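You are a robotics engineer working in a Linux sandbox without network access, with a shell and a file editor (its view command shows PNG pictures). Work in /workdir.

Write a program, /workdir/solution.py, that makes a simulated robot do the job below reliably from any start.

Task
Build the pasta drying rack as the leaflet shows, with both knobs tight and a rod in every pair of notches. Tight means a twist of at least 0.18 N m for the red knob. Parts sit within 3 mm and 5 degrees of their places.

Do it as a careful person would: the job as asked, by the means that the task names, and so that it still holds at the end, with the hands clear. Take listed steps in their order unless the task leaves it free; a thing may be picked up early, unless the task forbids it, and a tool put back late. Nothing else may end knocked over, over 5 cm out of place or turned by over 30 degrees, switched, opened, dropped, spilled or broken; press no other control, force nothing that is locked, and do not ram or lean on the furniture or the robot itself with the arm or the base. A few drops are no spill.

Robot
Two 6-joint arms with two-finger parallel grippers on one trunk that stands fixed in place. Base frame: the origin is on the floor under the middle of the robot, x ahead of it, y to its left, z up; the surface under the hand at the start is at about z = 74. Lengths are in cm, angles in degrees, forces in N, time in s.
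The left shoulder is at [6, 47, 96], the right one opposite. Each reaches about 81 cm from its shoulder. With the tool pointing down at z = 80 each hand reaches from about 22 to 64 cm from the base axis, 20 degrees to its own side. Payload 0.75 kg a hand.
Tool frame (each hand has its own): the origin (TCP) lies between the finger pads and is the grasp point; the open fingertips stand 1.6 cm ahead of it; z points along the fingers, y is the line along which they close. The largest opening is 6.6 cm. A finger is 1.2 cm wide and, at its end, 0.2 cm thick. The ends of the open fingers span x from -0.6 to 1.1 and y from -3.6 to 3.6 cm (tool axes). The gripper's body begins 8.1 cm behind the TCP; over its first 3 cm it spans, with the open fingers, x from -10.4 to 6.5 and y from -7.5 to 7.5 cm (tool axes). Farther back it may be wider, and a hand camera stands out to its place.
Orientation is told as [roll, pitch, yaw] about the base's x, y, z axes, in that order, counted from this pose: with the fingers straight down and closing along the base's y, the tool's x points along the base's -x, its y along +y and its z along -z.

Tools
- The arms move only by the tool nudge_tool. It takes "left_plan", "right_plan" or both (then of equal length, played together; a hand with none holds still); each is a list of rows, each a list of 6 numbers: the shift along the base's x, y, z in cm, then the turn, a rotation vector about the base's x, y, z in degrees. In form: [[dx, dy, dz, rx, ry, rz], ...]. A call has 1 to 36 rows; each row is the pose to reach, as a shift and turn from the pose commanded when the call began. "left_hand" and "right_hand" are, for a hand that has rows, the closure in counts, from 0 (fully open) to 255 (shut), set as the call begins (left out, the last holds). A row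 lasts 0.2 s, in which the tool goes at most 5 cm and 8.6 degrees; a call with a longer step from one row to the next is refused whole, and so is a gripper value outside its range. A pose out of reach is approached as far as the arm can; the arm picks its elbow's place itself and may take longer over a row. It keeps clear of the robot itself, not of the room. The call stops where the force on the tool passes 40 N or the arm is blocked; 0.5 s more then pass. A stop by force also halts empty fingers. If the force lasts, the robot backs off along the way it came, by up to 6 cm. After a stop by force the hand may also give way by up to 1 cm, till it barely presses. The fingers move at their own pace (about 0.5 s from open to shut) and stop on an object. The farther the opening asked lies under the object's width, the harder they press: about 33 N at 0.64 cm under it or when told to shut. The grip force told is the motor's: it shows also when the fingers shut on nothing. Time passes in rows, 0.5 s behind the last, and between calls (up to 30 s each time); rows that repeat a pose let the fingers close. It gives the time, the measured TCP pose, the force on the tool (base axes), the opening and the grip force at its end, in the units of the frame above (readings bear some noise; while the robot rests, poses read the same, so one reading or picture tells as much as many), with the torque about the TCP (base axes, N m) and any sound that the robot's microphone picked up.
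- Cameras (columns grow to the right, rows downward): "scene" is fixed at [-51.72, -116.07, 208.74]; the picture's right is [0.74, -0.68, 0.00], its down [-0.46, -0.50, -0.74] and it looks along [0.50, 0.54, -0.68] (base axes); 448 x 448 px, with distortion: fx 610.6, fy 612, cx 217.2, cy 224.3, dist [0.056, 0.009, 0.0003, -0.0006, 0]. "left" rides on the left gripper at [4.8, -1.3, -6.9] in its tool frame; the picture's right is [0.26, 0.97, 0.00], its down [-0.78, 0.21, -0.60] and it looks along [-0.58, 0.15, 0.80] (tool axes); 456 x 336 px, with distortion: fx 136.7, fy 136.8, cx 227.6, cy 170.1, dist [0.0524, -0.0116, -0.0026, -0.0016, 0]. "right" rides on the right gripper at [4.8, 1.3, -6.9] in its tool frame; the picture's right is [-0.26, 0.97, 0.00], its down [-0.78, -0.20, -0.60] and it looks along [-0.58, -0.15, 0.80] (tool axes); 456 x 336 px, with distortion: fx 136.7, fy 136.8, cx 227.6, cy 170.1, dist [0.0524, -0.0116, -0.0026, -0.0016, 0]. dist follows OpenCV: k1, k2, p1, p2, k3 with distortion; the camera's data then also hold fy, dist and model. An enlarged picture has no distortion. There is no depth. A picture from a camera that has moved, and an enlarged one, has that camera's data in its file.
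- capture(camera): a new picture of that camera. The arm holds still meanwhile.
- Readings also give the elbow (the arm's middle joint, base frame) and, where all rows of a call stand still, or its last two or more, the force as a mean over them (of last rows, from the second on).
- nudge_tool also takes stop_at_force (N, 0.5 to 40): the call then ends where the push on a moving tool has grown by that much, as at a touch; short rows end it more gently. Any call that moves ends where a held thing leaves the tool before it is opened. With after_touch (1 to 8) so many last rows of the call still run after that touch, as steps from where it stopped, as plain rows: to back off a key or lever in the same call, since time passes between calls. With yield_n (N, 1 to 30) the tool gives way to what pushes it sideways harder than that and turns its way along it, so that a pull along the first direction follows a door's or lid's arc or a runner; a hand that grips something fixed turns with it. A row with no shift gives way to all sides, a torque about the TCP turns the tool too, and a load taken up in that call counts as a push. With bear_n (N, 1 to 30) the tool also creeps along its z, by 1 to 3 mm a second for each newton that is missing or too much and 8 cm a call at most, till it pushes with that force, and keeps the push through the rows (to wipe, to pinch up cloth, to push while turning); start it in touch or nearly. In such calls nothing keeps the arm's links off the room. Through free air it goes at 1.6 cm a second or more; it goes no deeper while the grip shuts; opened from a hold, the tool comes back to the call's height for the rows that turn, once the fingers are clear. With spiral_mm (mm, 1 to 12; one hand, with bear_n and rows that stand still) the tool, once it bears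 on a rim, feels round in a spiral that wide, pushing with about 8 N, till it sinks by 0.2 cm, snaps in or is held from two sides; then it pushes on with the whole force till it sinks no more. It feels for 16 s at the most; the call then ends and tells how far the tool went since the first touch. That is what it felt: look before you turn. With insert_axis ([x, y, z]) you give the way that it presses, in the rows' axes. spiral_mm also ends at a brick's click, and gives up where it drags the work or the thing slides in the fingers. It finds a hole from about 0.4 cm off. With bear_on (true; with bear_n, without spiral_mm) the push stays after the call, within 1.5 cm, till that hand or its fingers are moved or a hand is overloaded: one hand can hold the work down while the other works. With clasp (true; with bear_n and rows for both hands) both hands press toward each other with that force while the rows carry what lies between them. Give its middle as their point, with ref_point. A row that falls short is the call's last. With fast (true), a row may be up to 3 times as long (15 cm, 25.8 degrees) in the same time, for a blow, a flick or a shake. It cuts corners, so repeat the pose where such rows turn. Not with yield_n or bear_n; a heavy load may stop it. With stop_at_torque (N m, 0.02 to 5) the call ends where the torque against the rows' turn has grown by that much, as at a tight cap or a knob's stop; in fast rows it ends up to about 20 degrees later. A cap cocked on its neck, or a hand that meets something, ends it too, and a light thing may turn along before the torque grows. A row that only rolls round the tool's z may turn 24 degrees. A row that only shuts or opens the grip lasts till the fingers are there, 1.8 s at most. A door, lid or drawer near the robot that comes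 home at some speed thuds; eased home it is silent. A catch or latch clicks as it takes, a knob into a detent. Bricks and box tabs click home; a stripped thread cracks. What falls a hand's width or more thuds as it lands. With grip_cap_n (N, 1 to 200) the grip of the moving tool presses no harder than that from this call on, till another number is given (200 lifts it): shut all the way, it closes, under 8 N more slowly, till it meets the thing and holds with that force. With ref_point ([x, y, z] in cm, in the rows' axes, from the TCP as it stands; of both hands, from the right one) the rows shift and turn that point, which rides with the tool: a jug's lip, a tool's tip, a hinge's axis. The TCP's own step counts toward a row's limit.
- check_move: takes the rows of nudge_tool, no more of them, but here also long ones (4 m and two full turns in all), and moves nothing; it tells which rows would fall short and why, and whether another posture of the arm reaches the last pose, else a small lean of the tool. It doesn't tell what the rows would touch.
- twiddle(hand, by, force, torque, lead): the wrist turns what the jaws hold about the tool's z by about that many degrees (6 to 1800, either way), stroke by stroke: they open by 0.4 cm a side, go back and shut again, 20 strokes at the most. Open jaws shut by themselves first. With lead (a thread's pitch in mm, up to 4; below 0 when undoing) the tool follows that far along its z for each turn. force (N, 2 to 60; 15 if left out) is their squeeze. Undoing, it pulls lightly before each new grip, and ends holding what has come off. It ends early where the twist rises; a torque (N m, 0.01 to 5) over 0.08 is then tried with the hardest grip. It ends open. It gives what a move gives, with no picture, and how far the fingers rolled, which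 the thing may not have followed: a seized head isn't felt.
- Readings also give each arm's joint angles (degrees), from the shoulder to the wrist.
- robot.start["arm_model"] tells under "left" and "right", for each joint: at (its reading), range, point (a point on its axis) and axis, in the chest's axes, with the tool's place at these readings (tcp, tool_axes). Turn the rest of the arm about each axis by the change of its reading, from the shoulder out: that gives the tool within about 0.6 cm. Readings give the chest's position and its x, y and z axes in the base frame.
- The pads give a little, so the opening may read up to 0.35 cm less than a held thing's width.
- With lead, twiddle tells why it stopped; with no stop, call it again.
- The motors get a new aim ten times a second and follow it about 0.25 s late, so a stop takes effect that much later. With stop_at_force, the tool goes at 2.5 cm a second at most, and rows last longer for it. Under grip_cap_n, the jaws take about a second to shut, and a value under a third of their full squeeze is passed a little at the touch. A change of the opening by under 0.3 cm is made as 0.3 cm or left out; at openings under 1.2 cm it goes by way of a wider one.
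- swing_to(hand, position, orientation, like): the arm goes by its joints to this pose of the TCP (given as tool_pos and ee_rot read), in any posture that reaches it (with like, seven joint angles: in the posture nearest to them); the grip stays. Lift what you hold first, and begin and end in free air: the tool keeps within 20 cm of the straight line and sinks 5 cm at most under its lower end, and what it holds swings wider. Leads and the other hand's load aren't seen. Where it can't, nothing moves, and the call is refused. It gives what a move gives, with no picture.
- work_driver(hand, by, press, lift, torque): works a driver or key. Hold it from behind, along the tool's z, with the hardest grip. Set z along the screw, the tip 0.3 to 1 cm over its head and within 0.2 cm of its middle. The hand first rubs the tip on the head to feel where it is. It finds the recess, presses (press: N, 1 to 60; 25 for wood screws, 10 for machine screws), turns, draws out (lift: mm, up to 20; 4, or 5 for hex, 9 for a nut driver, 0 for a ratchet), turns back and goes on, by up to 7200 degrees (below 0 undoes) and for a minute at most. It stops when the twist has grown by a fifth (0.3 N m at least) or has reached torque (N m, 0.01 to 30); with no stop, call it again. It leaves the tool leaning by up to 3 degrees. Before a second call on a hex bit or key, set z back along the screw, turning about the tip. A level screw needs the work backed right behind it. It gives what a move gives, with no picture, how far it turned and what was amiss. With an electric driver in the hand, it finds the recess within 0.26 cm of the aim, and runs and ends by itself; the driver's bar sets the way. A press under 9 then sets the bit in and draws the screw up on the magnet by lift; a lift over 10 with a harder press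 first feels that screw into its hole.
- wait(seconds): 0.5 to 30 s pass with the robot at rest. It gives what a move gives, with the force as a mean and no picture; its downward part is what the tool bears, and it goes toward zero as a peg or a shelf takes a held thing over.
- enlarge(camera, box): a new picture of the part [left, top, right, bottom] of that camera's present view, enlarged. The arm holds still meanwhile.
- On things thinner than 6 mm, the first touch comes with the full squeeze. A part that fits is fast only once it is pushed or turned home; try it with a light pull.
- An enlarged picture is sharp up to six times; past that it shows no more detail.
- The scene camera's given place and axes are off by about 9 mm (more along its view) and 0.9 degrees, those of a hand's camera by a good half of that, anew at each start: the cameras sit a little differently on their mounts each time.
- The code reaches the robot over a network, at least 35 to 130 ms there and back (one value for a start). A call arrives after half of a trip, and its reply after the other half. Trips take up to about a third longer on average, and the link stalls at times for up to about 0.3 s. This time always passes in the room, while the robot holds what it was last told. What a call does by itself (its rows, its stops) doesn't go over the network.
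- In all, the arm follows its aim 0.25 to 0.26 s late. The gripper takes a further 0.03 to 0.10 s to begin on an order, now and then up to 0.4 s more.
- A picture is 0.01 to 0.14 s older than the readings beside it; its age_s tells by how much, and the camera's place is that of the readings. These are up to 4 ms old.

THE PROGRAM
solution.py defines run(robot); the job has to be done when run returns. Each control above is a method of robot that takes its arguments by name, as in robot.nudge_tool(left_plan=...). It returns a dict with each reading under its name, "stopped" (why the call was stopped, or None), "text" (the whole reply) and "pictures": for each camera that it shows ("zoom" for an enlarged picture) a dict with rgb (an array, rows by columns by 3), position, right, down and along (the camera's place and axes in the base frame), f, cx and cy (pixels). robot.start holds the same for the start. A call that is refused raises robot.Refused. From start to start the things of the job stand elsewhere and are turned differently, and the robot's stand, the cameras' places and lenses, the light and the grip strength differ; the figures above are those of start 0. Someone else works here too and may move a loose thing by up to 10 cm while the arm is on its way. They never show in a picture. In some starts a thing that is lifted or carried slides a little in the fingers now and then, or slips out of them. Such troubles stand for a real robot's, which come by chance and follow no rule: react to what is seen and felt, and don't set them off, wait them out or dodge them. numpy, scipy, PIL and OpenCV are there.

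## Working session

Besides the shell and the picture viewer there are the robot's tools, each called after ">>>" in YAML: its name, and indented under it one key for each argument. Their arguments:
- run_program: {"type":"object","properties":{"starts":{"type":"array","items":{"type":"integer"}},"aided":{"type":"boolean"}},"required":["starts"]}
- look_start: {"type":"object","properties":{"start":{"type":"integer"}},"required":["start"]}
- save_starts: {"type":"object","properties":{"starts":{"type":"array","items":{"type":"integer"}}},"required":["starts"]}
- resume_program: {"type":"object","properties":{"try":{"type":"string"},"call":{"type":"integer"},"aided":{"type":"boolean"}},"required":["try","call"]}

Start 0 reads:
time: 0.0
left_tool_pos: [31.7, 15.62, 105.75]
left_ee_rot: [0.8, 0.6, -0.1]
left_wrist_force: [-0.2, 0.6, -0.2]
left_moment: [0.01, 0.02, -0.01]
left_opening: 6.6
left_grip_force: 0.0
left_joint angles: [50.7, 9.8, 0.0, 78.0, 0.0, 93.2, 50.5]
left_elbow: [12.91, 38.49, 124.59]
right_tool_pos: [39.39, -13.32, 95.72]
right_ee_rot: [-0.6, 0.5, 0.3]
right_wrist_force: [-0.8, -0.7, -0.1]
right_moment: [0.01, -0.02, -0.02]
right_opening: 6.6
right_grip_force: 0.1
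right_joint angles: [45.2, 25.1, 0.0, 74.4, 0.0, 81.4, 44.9]
right_elbow: [18.8, -34.09, 120.6]
chest position: [-0.02, 0.01, 95.99]
chest axes: [[1.0, 0.0004, 0.0], [-0.0004, 1.0, 0.0], [0.0, 0.0, 1.0]]
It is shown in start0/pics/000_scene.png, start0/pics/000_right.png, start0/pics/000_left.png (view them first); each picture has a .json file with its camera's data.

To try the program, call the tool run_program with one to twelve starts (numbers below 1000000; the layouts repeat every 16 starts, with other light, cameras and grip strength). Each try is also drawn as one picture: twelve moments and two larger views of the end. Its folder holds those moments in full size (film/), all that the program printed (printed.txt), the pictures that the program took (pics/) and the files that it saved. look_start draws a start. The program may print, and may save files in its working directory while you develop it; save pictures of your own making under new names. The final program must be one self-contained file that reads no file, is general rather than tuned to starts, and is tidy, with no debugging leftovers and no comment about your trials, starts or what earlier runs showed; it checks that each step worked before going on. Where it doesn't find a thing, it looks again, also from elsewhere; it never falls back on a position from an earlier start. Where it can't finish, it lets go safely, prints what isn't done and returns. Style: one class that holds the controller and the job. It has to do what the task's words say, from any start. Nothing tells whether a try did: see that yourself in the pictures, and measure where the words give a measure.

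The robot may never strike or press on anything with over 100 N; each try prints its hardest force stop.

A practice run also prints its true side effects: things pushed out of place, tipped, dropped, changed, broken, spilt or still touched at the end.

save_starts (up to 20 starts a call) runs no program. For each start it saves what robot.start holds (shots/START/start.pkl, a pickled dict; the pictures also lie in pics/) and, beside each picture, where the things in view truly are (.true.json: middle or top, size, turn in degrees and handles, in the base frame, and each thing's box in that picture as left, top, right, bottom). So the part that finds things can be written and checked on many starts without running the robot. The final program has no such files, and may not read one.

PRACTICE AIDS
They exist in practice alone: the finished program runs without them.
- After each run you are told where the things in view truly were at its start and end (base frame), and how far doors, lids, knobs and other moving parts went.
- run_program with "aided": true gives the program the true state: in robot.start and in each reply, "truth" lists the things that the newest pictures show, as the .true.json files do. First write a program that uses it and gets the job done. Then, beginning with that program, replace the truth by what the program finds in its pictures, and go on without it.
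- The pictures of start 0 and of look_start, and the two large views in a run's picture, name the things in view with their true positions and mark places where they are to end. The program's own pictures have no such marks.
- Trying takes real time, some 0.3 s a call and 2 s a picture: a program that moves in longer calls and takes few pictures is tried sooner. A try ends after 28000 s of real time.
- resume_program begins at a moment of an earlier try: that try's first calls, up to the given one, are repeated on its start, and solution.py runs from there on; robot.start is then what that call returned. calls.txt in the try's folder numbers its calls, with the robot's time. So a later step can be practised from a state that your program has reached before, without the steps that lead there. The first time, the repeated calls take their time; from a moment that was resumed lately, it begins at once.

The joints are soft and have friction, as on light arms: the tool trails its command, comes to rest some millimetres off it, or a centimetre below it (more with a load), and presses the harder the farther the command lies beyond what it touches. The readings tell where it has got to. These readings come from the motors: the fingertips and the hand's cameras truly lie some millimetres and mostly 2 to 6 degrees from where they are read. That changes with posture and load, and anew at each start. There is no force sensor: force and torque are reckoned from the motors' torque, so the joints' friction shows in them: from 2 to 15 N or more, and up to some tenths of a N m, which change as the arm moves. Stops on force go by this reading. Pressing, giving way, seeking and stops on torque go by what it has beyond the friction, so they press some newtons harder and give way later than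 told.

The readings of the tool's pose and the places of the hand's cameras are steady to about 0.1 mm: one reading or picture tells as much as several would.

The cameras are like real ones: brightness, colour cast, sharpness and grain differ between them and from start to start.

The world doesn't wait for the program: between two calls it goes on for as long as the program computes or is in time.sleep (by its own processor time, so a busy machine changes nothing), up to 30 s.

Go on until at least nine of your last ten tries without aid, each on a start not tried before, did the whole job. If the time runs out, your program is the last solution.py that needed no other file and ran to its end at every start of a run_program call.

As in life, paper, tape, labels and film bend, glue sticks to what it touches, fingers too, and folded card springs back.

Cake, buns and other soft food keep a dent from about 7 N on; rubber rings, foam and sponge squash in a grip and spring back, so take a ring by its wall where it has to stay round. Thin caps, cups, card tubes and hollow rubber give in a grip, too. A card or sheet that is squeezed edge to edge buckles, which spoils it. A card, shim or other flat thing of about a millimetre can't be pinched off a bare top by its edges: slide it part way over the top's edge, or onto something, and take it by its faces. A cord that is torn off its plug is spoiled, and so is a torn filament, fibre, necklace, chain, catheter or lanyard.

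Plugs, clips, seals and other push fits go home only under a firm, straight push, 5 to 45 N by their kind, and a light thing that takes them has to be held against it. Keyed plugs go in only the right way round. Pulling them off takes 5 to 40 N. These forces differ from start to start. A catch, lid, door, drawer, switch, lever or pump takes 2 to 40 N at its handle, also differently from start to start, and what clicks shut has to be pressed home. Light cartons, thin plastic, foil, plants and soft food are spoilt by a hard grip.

```bash
cd /workdir; ls -laR . | head -50; nproc; python3 --version; cat start0/pics/*.json
```

```text
.:
total 16
drwxr-xr-x  4 agent agent 4096 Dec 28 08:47 .
drwxr-xr-x 22 root  root  4096 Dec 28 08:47 ..
drwxr-xr-x  2 agent agent 4096 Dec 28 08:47 pics
drwxr-xr-x  3 agent agent 4096 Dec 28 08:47 start0

./pics:
total 8
drwxr-xr-x 2 agent agent 4096 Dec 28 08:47 .
drwxr-xr-x 4 agent agent 4096 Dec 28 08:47 ..

./start0:
total 12
drwxr-xr-x 3 agent agent 4096 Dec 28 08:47 .
drwxr-xr-x 4 agent agent 4096 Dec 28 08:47 ..
drwxr-xr-x 2 agent agent 4096 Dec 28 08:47 pics

./start0/pics:
total 776
drwxr-xr-x 2 agent agent   4096 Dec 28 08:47 .
drwxr-xr-x 3 agent agent   4096 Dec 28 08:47 ..
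-rw-r--r-- 1 agent agent    276 Jan  1  1970 000_left.json
-rw-r--r-- 1 agent agent 237426 Jan  1  1970 000_left.png
-rw-r--r-- 1 agent agent    277 Jan  1  1970 000_right.json
-rw-r--r-- 1 agent agent 248053 Jan  1  1970 000_right.png
-rw-r--r-- 1 agent agent    275 Jan  1  1970 000_scene.json
-rw-r--r-- 1 agent agent 284679 Jan  1  1970 000_scene.png
2
Python 3.13.15
{"position": [26.95, 14.28, 112.68], "right": [-0.2546, 0.9669, 0.0161], "down": [0.7823, 0.1961, 0.5912], "along": [0.5685, 0.1631, -0.8064], "f": 136.7, "cx": 227.6, "cy": 170.1, "fy": 136.8, "dist": [0.0524, -0.0116, -0.0026, -0.0016, 0], "model": "radial", "age_s": 0.041}{"position": [34.7, -12.06, 102.69], "right": [0.2502, 0.9681, -0.013], "down": [0.7824, -0.1943, 0.5916], "along": [0.5702, -0.1582, -0.8062], "f": 136.7, "cx": 227.6, "cy": 170.1, "fy": 136.8, "dist": [0.0524, -0.0116, -0.0026, -0.0016, 0], "model": "radial", "age_s": 0.045}{"position": [-51.72, -116.07, 208.74], "right": [0.7361, -0.6768, 0.0], "down": [-0.4581, -0.4982, -0.7362], "along": [0.4983, 0.5419, -0.6768], "f": 610.6, "cx": 217.2, "cy": 224.3, "fy": 612.0, "dist": [0.056, 0.009, 0.0003, -0.0006, 0], "model": "radial", "age_s": 0.094}
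```

View /workdir/start0/pics/000_scene.png

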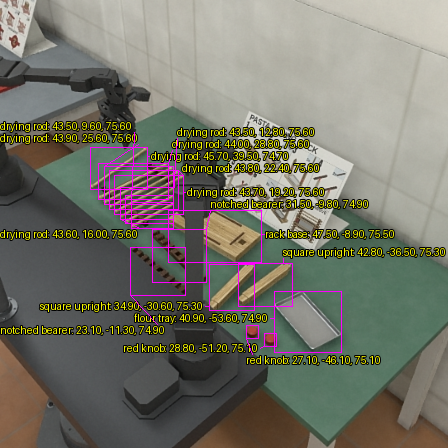

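View /workdir/start0/pics/000_right.png

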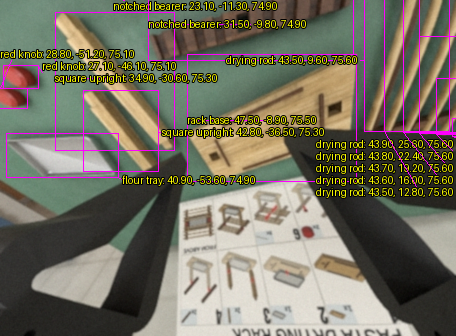

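View /workdir/start0/pics/000_left.png

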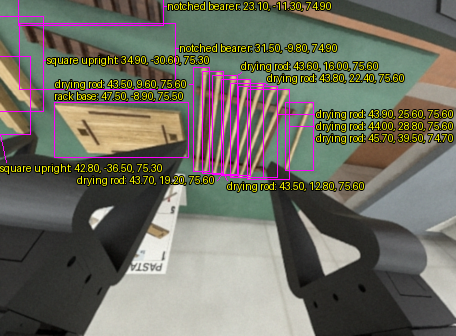

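>>> save_starts:
  starts: [0,1,2,3,4,5,6,7,8,9,10,11,12,13,14,15]

```text
shots/0: start.pkl, pics/000_scene.true.json, pics/000_right.true.json, pics/000_left.true.json
shots/1: start.pkl, pics/000_scene.true.json, pics/000_right.true.json, pics/000_left.true.json
shots/2: start.pkl, pics/000_scene.true.json, pics/000_right.true.json, pics/000_left.true.json
shots/3: start.pkl, pics/000_scene.true.json, pics/000_right.true.json, pics/000_left.true.json
shots/4: start.pkl, pics/000_scene.true.json, pics/000_right.true.json, pics/000_left.true.json
shots/5: start.pkl, pics/000_scene.true.json, pics/000_right.true.json, pics/000_left.true.json
shots/6: start.pkl, pics/000_scene.true.json, pics/000_right.true.json, pics/000_left.true.json
shots/7: start.pkl, pics/000_scene.true.json, pics/000_right.true.json, pics/000_left.true.json
shots/8: start.pkl, pics/000_scene.true.json, pics/000_right.true.json, pics/000_left.true.json
shots/9: start.pkl, pics/000_scene.true.json, pics/000_right.true.json, pics/000_left.true.json
shots/10: start.pkl, pics/000_scene.true.json, pics/000_right.true.json, pics/000_left.true.json
shots/11: start.pkl, pics/000_scene.true.json, pics/000_right.true.json, pics/000_left.true.json
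shots/12: start.pkl, pics/000_scene.true.json, pics/000_right.true.json, pics/000_left.true.json
shots/13: start.pkl, pics/000_scene.true.json, pics/000_right.true.json, pics/000_left.true.json
shots/14: start.pkl, pics/000_scene.true.json, pics/000_right.true.json, pics/000_left.true.json
shots/15: start.pkl, pics/000_scene.true.json, pics/000_right.true.json, pics/000_left.true.json
```

>>> look_start:
  start: 1

```text
time: 0.0
left_tool_pos: [26.26, 12.1, 107.19]
left_ee_rot: [0.6, 0.5, -0.2]
left_wrist_force: [-0.9, -0.1, -0.6]
left_moment: [0.03, 0.02, 0.02]
left_opening: 6.6
left_grip_force: 0.1
left_joint angles: [59.8, 9.3, 0.0, 75.8, 0.1, 95.7, 59.6]
left_elbow: [11.39, 37.69, 124.6]
right_tool_pos: [33.24, -11.71, 103.17]
right_ee_rot: [-0.7, 0.6, 0.2]
right_wrist_force: [1.2, 0.1, -0.6]
right_moment: [-0.02, -0.03, 0.02]
right_opening: 6.6
right_grip_force: 0.1
right_joint angles: [52.3, 17.9, 0.0, 71.3, 0.1, 91.7, 52.0]
right_elbow: [15.1, -35.2, 122.72]
chest position: [0.0, -0.01, 96.01]
chest axes: [[1.0, 0.0, 0.0], [0.0, 1.0, 0.0], [0.0, 0.0, 1.0]]
pictures: runs/002_start1/pics/000_scene.png, runs/002_start1/pics/000_right.png, runs/002_start1/pics/000_left.png
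```

```bash
cd /workdir; ls shots/0 shots/0/pics; cat shots/0/pics/000_scene.true.json; echo; cat shots/0/pics/000_right.true.json; python3 -c "
import pickle
d=pickle.load(open('shots/0/start.pkl','rb'))
for k,v in d.items():
    if k!='pictures': print(k, ':', v)
for k,v in d['pictures'].items(): print(k,{a:(b if a!='rgb' else b.shape) for a,b in v.items()})
"; pip list 2>/dev/null
```

```text
shots/0:
pics
start.pkl

shots/0/pics:
000_left.json
000_left.png
000_left.true.json
000_right.json
000_right.png
000_right.true.json
000_scene.json
000_scene.png
000_scene.true.json
{"time_s": 0.0, "things": [{"name": "rack base", "centre": [47.5, -8.9, 75.5], "size": [28.0, 13.0, 3.1], "yaw": -83.0, "tilt": 0, "foot_top_z": [74.0, 77.1], "box": [168, 210, 261, 262]}, {"name": "flour tray", "centre": [40.9, -53.6, 74.9], "size": [18.0, 10.0, 1.8], "yaw": -103.0, "tilt": 0, "foot_top_z": [74.0, 75.8], "box": [274, 291, 341, 352]}, {"name": "square upright", "centre": [34.9, -30.6, 75.3], "size": [2.6, 2.6, 21.5], "yaw": -80.0, "tilt": 90, "foot_top_z": [74.0, 76.6], "box": [209, 264, 254, 310]}, {"name": "notched bearer", "centre": [23.1, -11.3, 74.9], "size": [25.8, 2.6, 1.8], "yaw": -89.0, "tilt": 0, "foot_top_z": [74.0, 75.8], "box": [130, 247, 185, 295]}, {"name": "square upright", "centre": [42.8, -36.5, 75.3], "size": [2.6, 2.6, 21.5], "yaw": -90.0, "tilt": 90, "foot_top_z": [74.0, 76.6], "box": [238, 263, 292, 306]}, {"name": "notched bearer", "centre": [31.5, -9.8, 74.9], "size": [25.8, 2.6, 1.8], "yaw": 84.0, "tilt": 0, "foot_top_z": [74.0, 75.8], "box": [152, 229, 206, 282]}, {"name": "drying rod", "centre": [45.7, 39.5, 74.7], "size": [29.2, 1.5, 1.5], "yaw": -170.0, "tilt": 0, "foot_top_z": [74.0, 75.5], "box": [90, 147, 147, 189]}, {"name": "drying rod", "centre":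 [44.0, 28.8, 75.6], "size": [29.2, 1.5, 1.5], "yaw": -2.0, "tilt": 0, "foot_top_z": [74.9, 76.3], "box": [98, 163, 168, 199]}, {"name": "drying rod", "centre": [43.9, 25.6, 75.6], "size": [29.2, 1.5, 1.5], "yaw": -2.0, "tilt": 0, "foot_top_z": [74.9, 76.3], "box": [104, 166, 173, 204]}, {"name": "drying rod", "centre": [43.8, 22.4, 75.6], "size": [29.2, 1.5, 1.5], "yaw": -2.0, "tilt": 0, "foot_top_z": [74.9, 76.3], "box": [109, 170, 178, 209]}, {"name": "drying rod", "centre": [43.7, 19.2, 75.6], "size": [29.2, 1.5, 1.5], "yaw": -2.0, "tilt": 0, "foot_top_z": [74.9, 76.3], "box": [114, 175, 183, 214]}, {"name": "drying rod", "centre": [43.6, 16.0, 75.6], "size": [29.2, 1.5, 1.5], "yaw": -2.0, "tilt": 0, "foot_top_z": [74.9, 76.3], "box": [120, 187, 173, 219]}, {"name": "drying rod", "centre": [43.5, 12.8, 75.6], "size": [29.2, 1.5, 1.5], "yaw": -2.0, "tilt": 0, "foot_top_z": [74.9, 76.3], "box": [125, 195, 173, 223]}, {"name": "drying rod", "centre": [43.5, 9.6, 75.6], "size": [29.2, 1.5, 1.5], "yaw": -2.0, "tilt": 0, "foot_top_z": [74.9, 76.3], "box": [131, 202, 173, 228]}, {"name": "red knob", "centre": [28.8, -51.2, 75.1], "size": [3.0, 3.0, 2.2], "yaw": 162.0, "tilt": 0, "foot_top_z": [74.0, 76.2], "box": [264, 333, 276, 346]}, {"name": "red knob", "centre": [27.1, -46.1, 75.1], "size": [3.0, 3.0, 2.2], "yaw": -177.0, "tilt": 0, "foot_top_z": [74.0, 76.2], "box": [246, 325, 258, 338]}]}
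{"time_s": 0.0, "things": [{"name": "rack base", "centre": [47.5, -8.9, 75.5], "size": [28.0, 13.0, 3.1], "yaw": -83.0, "tilt": 0, "foot_top_z": [74.0, 77.1], "box": [187, 54, 356, 181]}, {"name": "flour tray", "centre": [40.9, -53.6, 74.9], "size": [18.0, 10.0, 1.8], "yaw": -103.0, "tilt": 0, "foot_top_z": [74.0, 75.8], "box": [6, 133, 118, 177]}, {"name": "square upright", "centre": [34.9, -30.6, 75.3], "size": [2.6, 2.6, 21.5], "yaw": -80.0, "tilt": 90, "foot_top_z": [74.0, 76.6], "box": [55, 12, 174, 150]}, {"name": "notched bearer", "centre": [23.1, -11.3, 74.9], "size": [25.8, 2.6, 1.8], "yaw": -89.0, "tilt": 0, "foot_top_z": [74.0, 75.8], "box": [113, -11, 136, -3]}, {"name": "square upright", "centre": [42.8, -36.5, 75.3], "size": [2.6, 2.6, 21.5], "yaw": -90.0, "tilt": 90, "foot_top_z": [74.0, 76.6], "box": [83, 90, 158, 171]}, {"name": "notched bearer", "centre": [31.5, -9.8, 74.9], "size": [25.8, 2.6, 1.8], "yaw": 84.0, "tilt": 0, "foot_top_z": [74.0, 75.8], "box": [148, -11, 353, 60]}, {"name": "drying rod", "centre": [45.7, 39.5, 74.7], "size": [29.2, 1.5, 1.5], "yaw": -170.0, "tilt": 0, "foot_top_z": [74.0, 75.5]}, {"name": "drying rod", "centre": [44.0, 28.8, 75.6], "size": [29.2, 1.5, 1.5], "yaw": -2.0, "tilt": 0, "foot_top_z": [74.9, 76.3]}, {"name": "drying rod", "centre": [43.9, 25.6, 75.6], "size": [29.2, 1.5, 1.5], "yaw": -2.0, "tilt": 0, "foot_top_z": [74.9, 76.3], "box": [452, 118, 469, 136]}, {"name": "drying rod", "centre": [43.8, 22.4, 75.6], "size": [29.2, 1.5, 1.5], "yaw": -2.0, "tilt": 0, "foot_top_z": [74.9, 76.3], "box": [436, 78, 469, 134]}, {"name": "drying rod", "centre": [43.7, 19.2, 75.6], "size": [29.2, 1.5, 1.5], "yaw": -2.0, "tilt": 0, "foot_top_z": [74.9, 76.3], "box": [419, 36, 469, 133]}, {"name": "drying rod", "centre": [43.6, 16.0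, 75.6], "size": [29.2, 1.5, 1.5], "yaw": -2.0, "tilt": 0, "foot_top_z": [74.9, 76.3], "box": [403, -9, 469, 132]}, {"name": "drying rod", "centre": [43.5, 12.8, 75.6], "size": [29.2, 1.5, 1.5], "yaw": -2.0, "tilt": 0, "foot_top_z": [74.9, 76.3], "box": [384, -10, 449, 131]}, {"name": "drying rod", "centre": [43.5, 9.6, 75.6], "size": [29.2, 1.5, 1.5], "yaw": -2.0, "tilt": 0, "foot_top_z": [74.9, 76.3], "box": [364, -10, 419, 131]}, {"name": "red knob", "centre": [28.8, -51.2, 75.1], "size": [3.0, 3.0, 2.2], "yaw": 162.0, "tilt": 0, "foot_top_z": [74.0, 76.2], "box": [-5, 88, 27, 108]}, {"name": "red knob", "centre": [27.1, -46.1, 75.1], "size": [3.0, 3.0, 2.2], "yaw": -177.0, "tilt": 0, "foot_top_z": [74.0, 76.2], "box": [3, 65, 38, 88]}]}stopped : None
text : time: 0.0
left_tool_pos: [31.7, 15.62, 105.75]
left_ee_rot: [0.8, 0.6, -0.1]
left_wrist_force: [-0.2, 0.6, -0.2]
left_moment: [0.01, 0.02, -0.01]
left_opening: 6.6
left_grip_force: 0.0
left_joint angles: [50.7, 9.8, 0.0, 78.0, 0.0, 93.2, 50.5]
left_elbow: [12.91, 38.49, 124.59]
right_tool_pos: [39.39, -13.32, 95.72]
right_ee_rot: [-0.6, 0.5, 0.3]
right_wrist_force: [-0.8, -0.7, -0.1]
right_moment: [0.01, -0.02, -0.02]
right_opening: 6.6
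right_grip_force: 0.1
right_joint angles: [45.2, 25.1, 0.0, 74.4, 0.0, 81.4, 44.9]
right_elbow: [18.8, -34.09, 120.6]
chest position: [-0.02, 0.01, 95.99]
chest axes: [[1.0, 0.0004, 0.0], [-0.0004, 1.0, 0.0], [0.0, 0.0, 1.0]]
time : 0.0
left_tool_pos : [31.7, 15.62, 105.75]
left_ee_rot : [0.8, 0.6, -0.1]
left_wrist_force : [-0.2, 0.6, -0.2]
left_moment : [0.01, 0.02, -0.01]
left_opening : 6.6
left_grip_force : 0.0
left_joint angles : [50.7, 9.8, 0.0, 78.0, 0.0, 93.2, 50.5]
left_elbow : [12.91, 38.49, 124.59]
right_tool_pos : [39.39, -13.32, 95.72]
right_ee_rot : [-0.6, 0.5, 0.3]
right_wrist_force : [-0.8, -0.7, -0.1]
right_moment : [0.01, -0.02, -0.02]
right_opening : 6.6
right_grip_force : 0.1
right_joint angles : [45.2, 25.1, 0.0, 74.4, 0.0, 81.4, 44.9]
right_elbow : [18.8, -34.09, 120.6]
chest position : [-0.02, 0.01, 95.99]
chest axes : [[1.0, 0.0004, 0.0], [-0.0004, 1.0, 0.0], [0.0, 0.0, 1.0]]
arm_model : {'left': {'at': [50.69, 9.77, 0.0, 78.02, 0.01, 93.22, 50.53], 'range': [[-175.0, 175.0], [-104.0, 70.0], [0.0, 0.0], [2.0, 178.0], [-175.0, 175.0], [-105.0, 126.0], [-175.0, 175.0]], 'point': [[6.0, 47.0, -4.8], [6.0, 47.0, 0.0], [6.0, 47.0, 0.0], [12.94, 38.52, 28.55], [25.6, 23.06, 29.33], [31.93, 15.32, 29.71], [31.81, 15.47, 19.24]], 'axis': [[0.0, 0.0, -1.0], [0.7738, 0.6335, 0.0], [0.0, 0.0, 0.0], [0.7738, 0.6335, 0.0], [-0.633, 0.7732, -0.0386], [0.7738, 0.6335, -0.0002], [0.0113, -0.0134, 0.9998]], 'slides': [False, False, False, False, False, False, False], 'tcp': [31.71, 15.59, 9.74], 'tool_axes': [[-0.9999, 0.0019, 0.0105], [0.0021, 0.9999, 0.0134], [-0.0105, 0.0134, -0.9999]]}, 'right': {'at': [45.25, 25.09, 0.0, 74.42, -0.04, 81.35, 44.89], 'range': [[-175.0, 175.0], [-104.0, 70.0], [0.0, 0.0], [2.0, 178.0], [-175.0, 175.0], [-105.0, 126.0], [-175.0,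 175.0]], 'point': [[6.0, -47.0, -4.81], [6.0, -47.0, 0.0], [6.0, -47.0, 0.0], [18.75, -34.14, 24.64], [32.64, -20.13, 21.34], [39.58, -13.12, 19.69], [39.48, -13.24, 9.21]], 'axis': [[0.0, 0.0, 1.0], [-0.7102, 0.704, 0.0], [0.0, 0.0, 0.0], [-0.7102, 0.704, 0.0], [0.6943, 0.7004, -0.1653], [-0.7103, 0.7039, -0.0008], [-0.0101, -0.0112, -0.9999]], 'slides': [False, False, False, False, False, False, False], 'tcp': [39.39, -13.35, -0.29], 'tool_axes': [[-0.9999, -0.0056, 0.0093], [-0.0057, 0.9999, -0.0112], [-0.0093, -0.0112, -0.9999]]}}
scene {'position': array([ -51.72, -116.07,  208.74]), 'right': array([ 0.7361, -0.6768,  0.    ]), 'down': array([-0.4581, -0.4982, -0.7362]), 'along': array([ 0.4983,  0.5419, -0.6768]), 'f': 610.6, 'cx': 217.2, 'cy': 224.3, 'fy': 612.0, 'dist': array([ 0.056 ,  0.009 ,  0.0003, -0.0006,  0.    ]), 'model': 'radial', 'age_s': 0.094, 'rgb': (448, 448, 3)}
right {'position': array([ 34.7 , -12.06, 102.69]), 'right': array([ 0.2502,  0.9681, -0.013 ]), 'down': array([ 0.7824, -0.1943,  0.5916]), 'along': array([ 0.5702, -0.1582, -0.8062]), 'f': 136.7, 'cx': 227.6, 'cy': 170.1, 'fy': 136.8, 'dist': array([ 0.0524, -0.0116, -0.0026, -0.0016,  0.    ]), 'model': 'radial', 'age_s': 0.045, 'rgb': (336, 456, 3)}
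left {'position': array([ 26.95,  14.28, 112.68]), 'right': array([-0.2546,  0.9669,  0.0161]), 'down': array([0.7823, 0.1961, 0.5912]), 'along': array([ 0.5685,  0.1631, -0.8064]), 'f': 136.7, 'cx': 227.6, 'cy': 170.1, 'fy': 136.8, 'dist': array([ 0.0524, -0.0116, -0.0026, -0.0016,  0.    ]), 'model': 'radial', 'age_s': 0.041, 'rgb': (336, 456, 3)}
```

View /workdir/runs/002_start1/pics/000_scene.png

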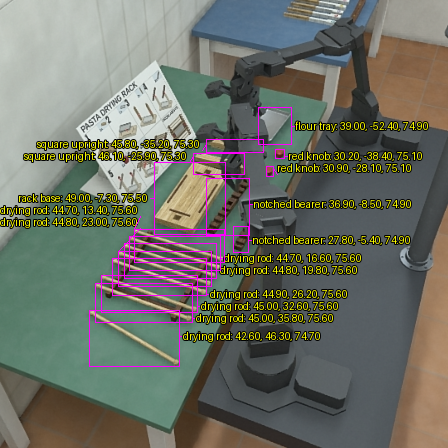

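```bash
cd /workdir; cat > tab.py <<'E'
import json,pickle,numpy as np
from PIL import Image
for s in range(16):
    d=pickle.load(open(f'shots/{s}/start.pkl','rb'))
    print('== start',s, 'scene',d['pictures']['scene']['position'], 'L',d['left_tool_pos'],'R',d['right_tool_pos'],d['chest position'])
    th={}
    for c in ['scene','left','right']:
        for t in json.load(open(f'shots/{s}/pics/000_{c}.true.json'))['things']:
            th[(t['name'],tuple(t['centre']))]=t
    rods=[]
    for k,t in sorted(th.items()):
        if t['name']=='drying rod': rods.append(t);continue
        print('  ',t['name'],t['centre'],t['size'],t['yaw'],t['tilt'],t['foot_top_z'])
    print('   rods',len(rods),rods[0]['size'],[(r['centre'],r['yaw']) for r in sorted(rods,key=lambda r:r['centre'][1])])
ims=[Image.open(f'shots/{s}/pics/000_scene.png') for s in range(16)]
for k in range(2):
    W=Image.new('RGB',(448*4,448*2))
    for i,im in enumerate(ims[k*8:k*8+8]): W.paste(im,(448*(i%4),448*(i//4)))
    W.save(f'pics/scenes{k}.png')
E
python3 tab.py
```

```text
== start 0 scene [ -51.72 -116.07  208.74] L [31.7, 15.62, 105.75] R [39.39, -13.32, 95.72] [-0.02, 0.01, 95.99]
   flour tray [40.9, -53.6, 74.9] [18.0, 10.0, 1.8] -103.0 0 [74.0, 75.8]
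   notched bearer [23.1, -11.3, 74.9] [25.8, 2.6, 1.8] -89.0 0 [74.0, 75.8]
   notched bearer [31.5, -9.8, 74.9] [25.8, 2.6, 1.8] 84.0 0 [74.0, 75.8]
   rack base [47.5, -8.9, 75.5] [28.0, 13.0, 3.1] -83.0 0 [74.0, 77.1]
   red knob [27.1, -46.1, 75.1] [3.0, 3.0, 2.2] -177.0 0 [74.0, 76.2]
   red knob [28.8, -51.2, 75.1] [3.0, 3.0, 2.2] 162.0 0 [74.0, 76.2]
   square upright [34.9, -30.6, 75.3] [2.6, 2.6, 21.5] -80.0 90 [74.0, 76.6]
   square upright [42.8, -36.5, 75.3] [2.6, 2.6, 21.5] -90.0 90 [74.0, 76.6]
   rods 8 [29.2, 1.5, 1.5] [([43.5, 9.6, 75.6], -2.0), ([43.5, 12.8, 75.6], -2.0), ([43.6, 16.0, 75.6], -2.0), ([43.7, 19.2, 75.6], -2.0), ([43.8, 22.4, 75.6], -2.0), ([43.9, 25.6, 75.6], -2.0), ([44.0, 28.8, 75.6], -2.0), ([45.7, 39.5, 74.7], -170.0)]
== start 1 scene [-12.4  120.23 209.24] L [26.26, 12.1, 107.19] R [33.24, -11.71, 103.17] [0.0, -0.01, 96.01]
   flour tray [39.0, -52.4, 74.9] [18.0, 10.0, 1.8] 84.0 0 [74.0, 75.8]
   notched bearer [27.8, -5.4, 74.9] [25.8, 2.6, 1.8] -92.0 0 [74.0, 75.8]
   notched bearer [36.9, -8.5, 74.9] [25.8, 2.6, 1.8] -96.0 0 [74.0, 75.8]
   rack base [49.0, -7.3, 75.5] [28.0, 13.0, 3.1] -91.0 0 [74.0, 77.1]
   red knob [30.2, -38.4, 75.1] [3.0, 3.0, 2.2] 113.0 0 [74.0, 76.2]
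   red knob [30.9, -28.1, 75.1] [3.0, 3.0, 2.2] -34.0 0 [74.0, 76.2]
   square upright [45.8, -35.2, 75.3] [2.6, 2.6, 21.5] -89.0 90 [74.0, 76.6]
   square upright [46.1, -25.9, 75.3] [2.6, 2.6, 21.5] -88.0 90 [74.0, 76.6]
   rods 8 [29.2, 1.5, 1.5] [([44.7, 13.4, 75.6], -1.0), ([44.7, 16.6, 75.6], -1.0), ([44.8, 19.8, 75.6], -1.0), ([44.8, 23.0, 75.6], -1.0), ([44.9, 26.2, 75.6], -1.0), ([45.0, 32.6, 75.6], -1.0), ([45.0, 35.8, 75.6], -1.0), ([42.6, 46.3, 74.7], -11.0)]
== start 2 scene [ 26.82 -84.45 155.8 ] L [31.7, 15.64, 103.57] R [26.52, -11.39, 107.32] [-0.0, 0.0, 95.99]
   flour tray [50.6, -48.8, 74.9] [18.0, 10.0, 1.8] 166.0 0 [74.0, 75.8]
   notched bearer [29.2, -9.8, 74.9] [25.8, 2.6, 1.8] -94.0 0 [74.0, 75.8]
   notched bearer [37.7, -11.2, 74.9] [25.8, 2.6, 1.8] -85.0 0 [74.0, 75.8]
   rack base [58.6, -6.7, 75.5] [28.0, 13.0, 3.1] 87.0 0 [74.0, 77.1]
   red knob [36.8, -34.1, 75.1] [3.0, 3.0, 2.2] -7.0 0 [74.0, 76.2]
   red knob [46.0, -18.2, 75.1] [3.0, 3.0, 2.2] 46.0 0 [74.0, 76.2]
   square upright [51.8, -35.6, 75.3] [2.6, 2.6, 21.5] -99.0 90 [74.0, 76.6]
   square upright [53.2, -25.7, 75.3] [2.6, 2.6, 21.5] -98.0 90 [74.0, 76.6]
   rods 8 [29.2, 1.5, 1.5] [([39.1, 11.4, 74.7], 0.0), ([44.0, 15.3, 75.6], 0.0), ([44.0, 21.7, 75.6], 0.0), ([44.0, 24.9, 75.6], 0.0), ([44.0, 28.1, 75.6], 0.0), ([44.0, 31.3, 75.6], 0.0), ([44.0, 34.5, 75.6], 0.0), ([54.8, 45.4, 74.7], 171.0)]
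== start 3 scene [   8.27 -124.74  230.82] L [33.13, 12.24, 103.27] R [30.95, -17.11, 108.12] [-0.0, -0.01, 96.0]
   flour tray [54.6, -57.6, 74.9] [18.0, 10.0, 1.8] 38.0 0 [74.0, 75.8]
   notched bearer [33.6, -13.9, 74.9] [25.8, 2.6, 1.8] -82.0 0 [74.0, 75.8]
   notched bearer [42.8, -18.3, 74.9] [25.8, 2.6, 1.8] -88.0 0 [74.0, 75.8]
   rack base [57.3, -16.6, 75.5] [28.0, 13.0, 3.1] 97.0 0 [74.0, 77.1]
   red knob [35.5, -44.0, 75.1] [3.0, 3.0, 2.2] 161.0 0 [74.0, 76.2]
   red knob [36.7, -50.5, 75.1] [3.0, 3.0, 2.2] 103.0 0 [74.0, 76.2]
   square upright [51.1, -41.1, 75.3] [2.6, 2.6, 21.5] -92.0 90 [74.0, 76.6]
   square upright [56.0, -36.3, 75.3] [2.6, 2.6, 21.5] -91.0 90 [74.0, 76.6]
   rods 8 [29.2, 1.5, 1.5] [([48.2, 4.1, 75.6], -4.0), ([48.4, 7.3, 75.6], -4.0), ([48.6, 10.5, 75.6], -4.0), ([48.9, 13.7, 75.6], -4.0), ([49.1, 16.9, 75.6], -4.0), ([49.3, 20.1, 75.6], -4.0), ([49.7, 26.5, 75.6], -4.0), ([48.4, 41.4, 74.7], -28.0)]
== start 4 scene [-37.27 -66.84 151.54] L [28.13, 6.62, 105.54] R [35.72, -21.66, 104.41] [0.0, -0.01, 95.99]
   flour tray [42.1, -61.3, 74.9] [18.0, 10.0, 1.8] -22.0 0 [74.0, 75.8]
   notched bearer [24.5, -19.1, 74.9] [25.8, 2.6, 1.8] 95.0 0 [74.0, 75.8]
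   notched bearer [30.9, -17.6, 74.9] [25.8, 2.6, 1.8] -85.0 0 [74.0, 75.8]
   rack base [43.8, -13.4, 75.5] [28.0, 13.0, 3.1] -95.0 0 [74.0, 77.1]
   red knob [23.1, -35.7, 75.1] [3.0, 3.0, 2.2] 68.0 0 [74.0, 76.2]
   red knob [24.5, -56.2, 75.1] [3.0, 3.0, 2.2] 82.0 0 [74.0, 76.2]
   square upright [44.2, -43.3, 75.3] [2.6, 2.6, 21.5] -117.0 90 [74.0, 76.6]
   square upright [45.5, -33.8, 75.3] [2.6, 2.6, 21.5] -92.0 90 [74.0, 76.6]
   rods 8 [29.2, 1.5, 1.5] [([38.7, 5.3, 75.6], -4.0), ([39.0, 8.5, 75.6], -4.0), ([39.2, 11.7, 75.6], -4.0), ([39.4, 14.8, 75.6], -4.0), ([39.6, 18.0, 75.6], -4.0), ([40.0, 24.4, 75.6], -4.0), ([40.2, 27.6, 75.6], -4.0), ([43.6, 39.8, 74.7], 161.0)]
== start 5 scene [ -17.17 -117.88  159.22] L [33.67, 10.58, 102.98] R [26.41, -11.53, 108.35] [0.01, 0.01, 96.0]
   flour tray [46.1, -50.0, 74.9] [18.0, 10.0, 1.8] -70.0 0 [74.0, 75.8]
   notched bearer [24.0, -7.8, 74.9] [25.8, 2.6, 1.8] -89.0 0 [74.0, 75.8]
   notched bearer [30.7, -8.8, 74.9] [25.8, 2.6, 1.8] -89.0 0 [74.0, 75.8]
   rack base [47.8, -9.2, 75.5] [28.0, 13.0, 3.1] -88.0 0 [74.0, 77.1]
   red knob [24.2, -43.2, 75.1] [3.0, 3.0, 2.2] -142.0 0 [74.0, 76.2]
   red knob [25.9, -36.5, 75.1] [3.0, 3.0, 2.2] -164.0 0 [74.0, 76.2]
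   square upright [40.9, -35.8, 75.3] [2.6, 2.6, 21.5] -90.0 90 [74.0, 76.6]
   square upright [46.4, -30.7, 75.3] [2.6, 2.6, 21.5] -93.0 90 [74.0, 76.6]
   rods 8 [29.2, 1.5, 1.5] [([36.8, 9.7, 75.6], -1.0), ([36.9, 12.9, 75.6], -1.0), ([36.9, 16.1, 75.6], -1.0), ([37.0, 19.3, 75.6], -1.0), ([37.1, 22.5, 75.6], -1.0), ([37.1, 25.7, 75.6], -1.0), ([37.3, 32.1, 75.6], -1.0), ([45.7, 40.2, 74.7], -175.0)]
== start 6 scene [-16.09  76.01 203.  ] L [40.2, 31.74, 102.96] R [35.28, -1.28, 99.57] [-0.01, -0.02, 96.01]
   flour tray [54.9, -38.9, 74.9] [18.0, 10.0, 1.8] 107.0 0 [74.0, 75.8]
   notched bearer [23.3, 7.3, 74.9] [25.8, 2.6, 1.8] -97.0 0 [74.0, 75.8]
   notched bearer [30.6, 3.6, 74.9] [25.8, 2.6, 1.8] -95.0 0 [74.0, 75.8]
   rack base [44.4, 4.7, 75.5] [28.0, 13.0, 3.1] -77.0 0 [74.0, 77.1]
   red knob [23.4, -10.4, 75.1] [3.0, 3.0, 2.2] 8.0 0 [74.0, 76.2]
   red knob [27.7, -32.5, 75.1] [3.0, 3.0, 2.2] 135.0 0 [74.0, 76.2]
   square upright [34.9, -23.8, 75.3] [2.6, 2.6, 21.5] -96.0 90 [74.0, 76.6]
   square upright [38.0, -15.7, 75.3] [2.6, 2.6, 21.5] -81.0 90 [74.0, 76.6]
   rods 8 [29.2, 1.5, 1.5] [([41.8, 27.4, 75.6], -14.0), ([42.6, 30.5, 75.6], -14.0), ([43.4, 33.6, 75.6], -14.0), ([44.1, 36.7, 75.6], -14.0), ([44.9, 39.8, 75.6], -14.0), ([45.6, 42.9, 75.6], -14.0), ([46.4, 46.0, 75.6], -14.0), ([47.2, 49.1, 75.6], -14.0)]
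== start 7 scene [  5.23  45.05 176.68] L [27.47, 8.99, 108.06] R [39.72, -20.64, 98.52] [-0.0, -0.01, 96.0]
   flour tray [64.0, -67.8, 74.9] [18.0, 10.0, 1.8] 13.0 0 [74.0, 75.8]
   notched bearer [31.9, -11.8, 74.9] [25.8, 2.6, 1.8] -94.0 0 [74.0, 75.8]
   notched bearer [39.5, -18.9, 74.9] [25.8, 2.6, 1.8] -90.0 0 [74.0, 75.8]
   rack base [52.7, -20.5, 75.5] [28.0, 13.0, 3.1] -99.0 0 [74.0, 77.1]
   red knob [35.2, -36.4, 75.1] [3.0, 3.0, 2.2] 7.0 0 [74.0, 76.2]
   red knob [37.5, -57.5, 75.1] [3.0, 3.0, 2.2] 11.0 0 [74.0, 76.2]
   square upright [45.8, -49.4, 75.3] [2.6, 2.6, 21.5] -80.0 90 [74.0, 76.6]
   square upright [52.6, -40.2, 75.3] [2.6, 2.6, 21.5] -98.0 90 [74.0, 76.6]
   rods 8 [29.2, 1.5, 1.5] [([50.5, 0.2, 75.6], 8.0), ([50.1, 3.4, 75.6], 8.0), ([49.6, 6.6, 75.6], 8.0), ([49.2, 9.7, 75.6], 8.0), ([48.8, 12.9, 75.6], 8.0), ([48.4, 16.1, 75.6], 8.0), ([47.9, 19.2, 75.6], 8.0), ([52.2, 34.7, 74.7], -8.0)]
== start 8 scene [ 16.55  77.97 145.35] L [26.25, 12.01, 108.27] R [27.69, -8.04, 106.14] [-0.02, 0.0, 96.01]
   flour tray [57.1, -53.3, 74.9] [18.0, 10.0, 1.8] 93.0 0 [74.0, 75.8]
   notched bearer [33.0, -22.5, 74.9] [25.8, 2.6, 1.8] -84.0 0 [74.0, 75.8]
   notched bearer [43.4, -8.7, 74.9] [25.8, 2.6, 1.8] -97.0 0 [74.0, 75.8]
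   rack base [62.4, -9.8, 75.5] [28.0, 13.0, 3.1] 85.0 0 [74.0, 77.1]
   red knob [39.8, -31.2, 75.1] [3.0, 3.0, 2.2] -77.0 0 [74.0, 76.2]
   red knob [50.3, -6.4, 75.1] [3.0, 3.0, 2.2] 122.0 0 [74.0, 76.2]
   square upright [54.7, -38.7, 75.3] [2.6, 2.6, 21.5] -90.0 90 [74.0, 76.6]
   square upright [55.0, -30.3, 75.3] [2.6, 2.6, 21.5] -100.0 90 [74.0, 76.6]
   rods 8 [29.2, 1.5, 1.5] [([53.7, 9.2, 75.6], 3.0), ([53.5, 12.4, 75.6], 3.0), ([53.4, 15.6, 75.6], 3.0), ([53.2, 18.8, 75.6], 3.0), ([53.1, 22.0, 75.6], 3.0), ([52.8, 28.4, 75.6], 3.0), ([52.6, 31.6, 75.6], 3.0), ([55.7, 42.4, 74.7], -9.0)]
== start 9 scene [ -1.43 105.25 184.24] L [35.39, 22.21, 103.47] R [27.92, -7.15, 106.72] [-0.0, -0.01, 96.0]
   flour tray [66.5, -40.6, 74.9] [18.0, 10.0, 1.8] -130.0 0 [74.0, 75.8]
   notched bearer [24.3, 1.7, 74.9] [25.8, 2.6, 1.8] -97.0 0 [74.0, 75.8]
   notched bearer [30.8, -1.0, 74.9] [25.8, 2.6, 1.8] -90.0 0 [74.0, 75.8]
   rack base [41.0, -2.0, 75.5] [28.0, 13.0, 3.1] -92.0 0 [74.0, 77.1]
   red knob [24.3, -37.7, 75.1] [3.0, 3.0, 2.2] 158.0 0 [74.0, 76.2]
   red knob [45.2, -48.0, 75.1] [3.0, 3.0, 2.2] -121.0 0 [74.0, 76.2]
   square upright [38.2, -28.6, 75.3] [2.6, 2.6, 21.5] -84.0 90 [74.0, 76.6]
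   square upright [43.3, -21.8, 75.3] [2.6, 2.6, 21.5] -89.0 90 [74.0, 76.6]
   rods 8 [29.2, 1.5, 1.5] [([35.3, 20.4, 75.6], -6.0), ([35.7, 23.6, 75.6], -6.0), ([36.0, 26.8, 75.6], -6.0), ([36.3, 30.0, 75.6], -6.0), ([36.7, 33.2, 75.6], -6.0), ([37.0, 36.4, 75.6], -6.0), ([37.7, 42.7, 75.6], -6.0), ([34.8, 49.3, 74.7], 175.0)]
== start 10 scene [ -7.47 -87.91 199.68] L [34.15, 8.77, 104.0] R [35.35, -22.26, 107.28] [0.02, 0.01, 96.0]
   flour tray [40.2, -58.0, 74.9] [18.0, 10.0, 1.8] -96.0 0 [74.0, 75.8]
   notched bearer [27.0, -19.7, 74.9] [25.8, 2.6, 1.8] -103.0 0 [74.0, 75.8]
   notched bearer [34.7, -12.3, 74.9] [25.8, 2.6, 1.8] -89.0 0 [74.0, 75.8]
   rack base [47.6, -15.1, 75.5] [28.0, 13.0, 3.1] 94.0 0 [74.0, 77.1]
   red knob [28.6, -48.2, 75.1] [3.0, 3.0, 2.2] 102.0 0 [74.0, 76.2]
   red knob [36.6, -30.0, 75.1] [3.0, 3.0, 2.2] -101.0 0 [74.0, 76.2]
   square upright [47.7, -42.0, 75.3] [2.6, 2.6, 21.5] -91.0 90 [74.0, 76.6]
   square upright [53.7, -35.9, 75.3] [2.6, 2.6, 21.5] -91.0 90 [74.0, 76.6]
   rods 8 [29.2, 1.5, 1.5] [([42.7, 8.1, 75.6], 1.0), ([42.7, 11.3, 75.6], 1.0), ([42.6, 14.5, 75.6], 1.0), ([42.6, 17.7, 75.6], 1.0), ([42.5, 20.9, 75.6], 1.0), ([42.5, 24.1, 75.6], 1.0), ([42.4, 27.3, 75.6], 1.0), ([42.4, 30.5, 75.6], 1.0)]
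== start 11 scene [ 23.23 -81.94 158.9 ] L [35.79, 21.58, 103.99] R [27.88, -7.1, 95.73] [-0.01, -0.01, 95.99]
   flour tray [63.4, -43.0, 74.9] [18.0, 10.0, 1.8] 66.0 0 [74.0, 75.8]
   notched bearer [35.0, -1.4, 74.9] [25.8, 2.6, 1.8] -90.0 0 [74.0, 75.8]
   notched bearer [42.4, 0.3, 74.9] [25.8, 2.6, 1.8] -88.0 0 [74.0, 75.8]
   rack base [55.5, -1.0, 75.5] [28.0, 13.0, 3.1] -82.0 0 [74.0, 77.1]
   red knob [35.1, -18.9, 75.1] [3.0, 3.0, 2.2] -122.0 0 [74.0, 76.2]
   red knob [45.3, -34.2, 75.1] [3.0, 3.0, 2.2] 37.0 0 [74.0, 76.2]
   square upright [52.4, -22.0, 75.3] [2.6, 2.6, 21.5] -88.0 90 [74.0, 76.6]
   square upright [53.6, -27.7, 75.3] [2.6, 2.6, 21.5] -97.0 90 [74.0, 76.6]
   rods 8 [29.2, 1.5, 1.5] [([45.0, 18.5, 75.6], 1.0), ([45.0, 21.7, 75.6], 1.0), ([44.9, 24.9, 75.6], 1.0), ([44.9, 28.1, 75.6], 1.0), ([44.9, 31.3, 75.6], 1.0), ([44.8, 34.5, 75.6], 1.0), ([44.8, 40.9, 75.6], 1.0), ([61.3, 50.1, 74.7], 0.0)]
== start 12 scene [-32.79 -43.78 208.2 ] L [36.04, 46.62, 107.67] R [35.15, 1.94, 95.63] [-0.0, 0.03, 96.01]
   flour tray [55.9, -34.8, 74.9] [18.0, 10.0, 1.8] -27.0 0 [74.0, 75.8]
   notched bearer [23.3, 6.5, 74.9] [25.8, 2.6, 1.8] -86.0 0 [74.0, 75.8]
   notched bearer [29.1, 6.2, 74.9] [25.8, 2.6, 1.8] -94.0 0 [74.0, 75.8]
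   rack base [42.8, 6.9, 75.5] [28.0, 13.0, 3.1] 101.0 0 [74.0, 77.1]
   red knob [24.9, -23.3, 75.1] [3.0, 3.0, 2.2] 26.0 0 [74.0, 76.2]
   red knob [26.1, -12.3, 75.1] [3.0, 3.0, 2.2] 76.0 0 [74.0, 76.2]
   square upright [42.9, -14.5, 75.3] [2.6, 2.6, 21.5] -80.0 90 [74.0, 76.6]
   square upright [43.0, -21.0, 75.3] [2.6, 2.6, 21.5] -89.0 90 [74.0, 76.6]
   rods 8 [29.2, 1.5, 1.5] [([50.1, 26.5, 75.6], 4.0), ([49.9, 29.7, 75.6], 4.0), ([49.7, 32.9, 75.6], 4.0), ([49.5, 36.1, 75.6], 4.0), ([49.2, 39.2, 75.6], 4.0), ([48.8, 45.6, 75.6], 4.0), ([48.5, 48.8, 75.6], 4.0), ([47.7, 57.0, 74.7], -175.0)]
== start 13 scene [ -0.55 -48.79 163.  ] L [42.68, 32.76, 104.54] R [35.18, -0.96, 95.71] [-0.01, 0.0, 96.01]
   flour tray [50.8, -30.5, 74.9] [18.0, 10.0, 1.8] -4.0 0 [74.0, 75.8]
   notched bearer [29.1, 1.4, 74.9] [25.8, 2.6, 1.8] -79.0 0 [74.0, 75.8]
   notched bearer [38.2, 6.8, 74.9] [25.8, 2.6, 1.8] -92.0 0 [74.0, 75.8]
   rack base [49.5, 6.9, 75.5] [28.0, 13.0, 3.1] -84.0 0 [74.0, 77.1]
   red knob [35.2, -24.3, 75.1] [3.0, 3.0, 2.2] -25.0 0 [74.0, 76.2]
   red knob [36.9, -35.5, 75.1] [3.0, 3.0, 2.2] -135.0 0 [74.0, 76.2]
   square upright [45.8, -14.1, 75.3] [2.6, 2.6, 21.5] -86.0 90 [74.0, 76.6]
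   square upright [52.6, -19.8, 75.3] [2.6, 2.6, 21.5] -85.0 90 [74.0, 76.6]
   rods 8 [29.2, 1.5, 1.5] [([44.0, 25.3, 75.6], 0.0), ([44.0, 28.5, 75.6], 0.0), ([44.0, 34.9, 75.6], 0.0), ([44.0, 38.1, 75.6], 0.0), ([44.0, 44.5, 75.6], 0.0), ([44.0, 47.7, 75.6], 0.0), ([47.2, 52.5, 74.7], -4.0), ([49.7, 60.6, 74.7], -7.0)]
== start 14 scene [-39.69 -80.96 184.56] L [31.07, 16.83, 107.36] R [32.41, -13.98, 104.39] [-0.0, -0.0, 96.0]
   flour tray [53.5, -49.7, 74.9] [18.0, 10.0, 1.8] -151.0 0 [74.0, 75.8]
   notched bearer [27.6, -6.7, 74.9] [25.8, 2.6, 1.8] -89.0 0 [74.0, 75.8]
   notched bearer [37.0, -16.8, 74.9] [25.8, 2.6, 1.8] -86.0 0 [74.0, 75.8]
   rack base [48.9, -10.7, 75.5] [28.0, 13.0, 3.1] 88.0 0 [74.0, 77.1]
   red knob [30.3, -30.5, 75.1] [3.0, 3.0, 2.2] -136.0 0 [74.0, 76.2]
   red knob [34.2, -38.4, 75.1] [3.0, 3.0, 2.2] 115.0 0 [74.0, 76.2]
   square upright [51.1, -37.8, 75.3] [2.6, 2.6, 21.5] -92.0 90 [74.0, 76.6]
   square upright [55.3, -30.8, 75.3] [2.6, 2.6, 21.5] -91.0 90 [74.0, 76.6]
   rods 8 [29.2, 1.5, 1.5] [([47.4, 9.5, 75.6], 6.0), ([47.0, 12.7, 75.6], 6.0), ([46.7, 15.9, 75.6], 6.0), ([46.4, 19.1, 75.6], 6.0), ([46.0, 22.3, 75.6], 6.0), ([45.7, 25.4, 75.6], 6.0), ([45.4, 28.6, 75.6], 6.0), ([41.6, 38.4, 74.7], 4.0)]
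== start 15 scene [ 16.78 -90.93 151.49] L [33.07, 12.44, 100.96] R [26.37, -11.84, 107.13] [-0.01, -0.01, 96.0]
   flour tray [46.6, -49.5, 74.9] [18.0, 10.0, 1.8] -147.0 0 [74.0, 75.8]
   notched bearer [25.7, -4.0, 74.9] [25.8, 2.6, 1.8] -87.0 0 [74.0, 75.8]
   notched bearer [30.8, -11.0, 74.9] [25.8, 2.6, 1.8] -90.0 0 [74.0, 75.8]
   rack base [47.7, -10.3, 75.5] [28.0, 13.0, 3.1] -49.0 0 [74.0, 77.1]
   red knob [28.0, -43.9, 75.1] [3.0, 3.0, 2.2] 127.0 0 [74.0, 76.2]
   red knob [29.4, -51.7, 75.1] [3.0, 3.0, 2.2] 135.0 0 [74.0, 76.2]
   square upright [38.4, -29.8, 75.3] [2.6, 2.6, 21.5] -86.0 90 [74.0, 76.6]
   square upright [39.1, -36.0, 75.3] [2.6, 2.6, 21.5] -87.0 90 [74.0, 76.6]
   rods 8 [29.2, 1.5, 1.5] [([44.0, 10.3, 75.6], 8.0), ([43.5, 13.5, 75.6], 8.0), ([43.1, 16.6, 75.6], 8.0), ([42.6, 19.8, 75.6], 8.0), ([42.1, 23.0, 75.6], 8.0), ([41.7, 26.1, 75.6], 8.0), ([41.2, 29.3, 75.6], 8.0), ([45.3, 46.9, 74.7], 148.0)]
```

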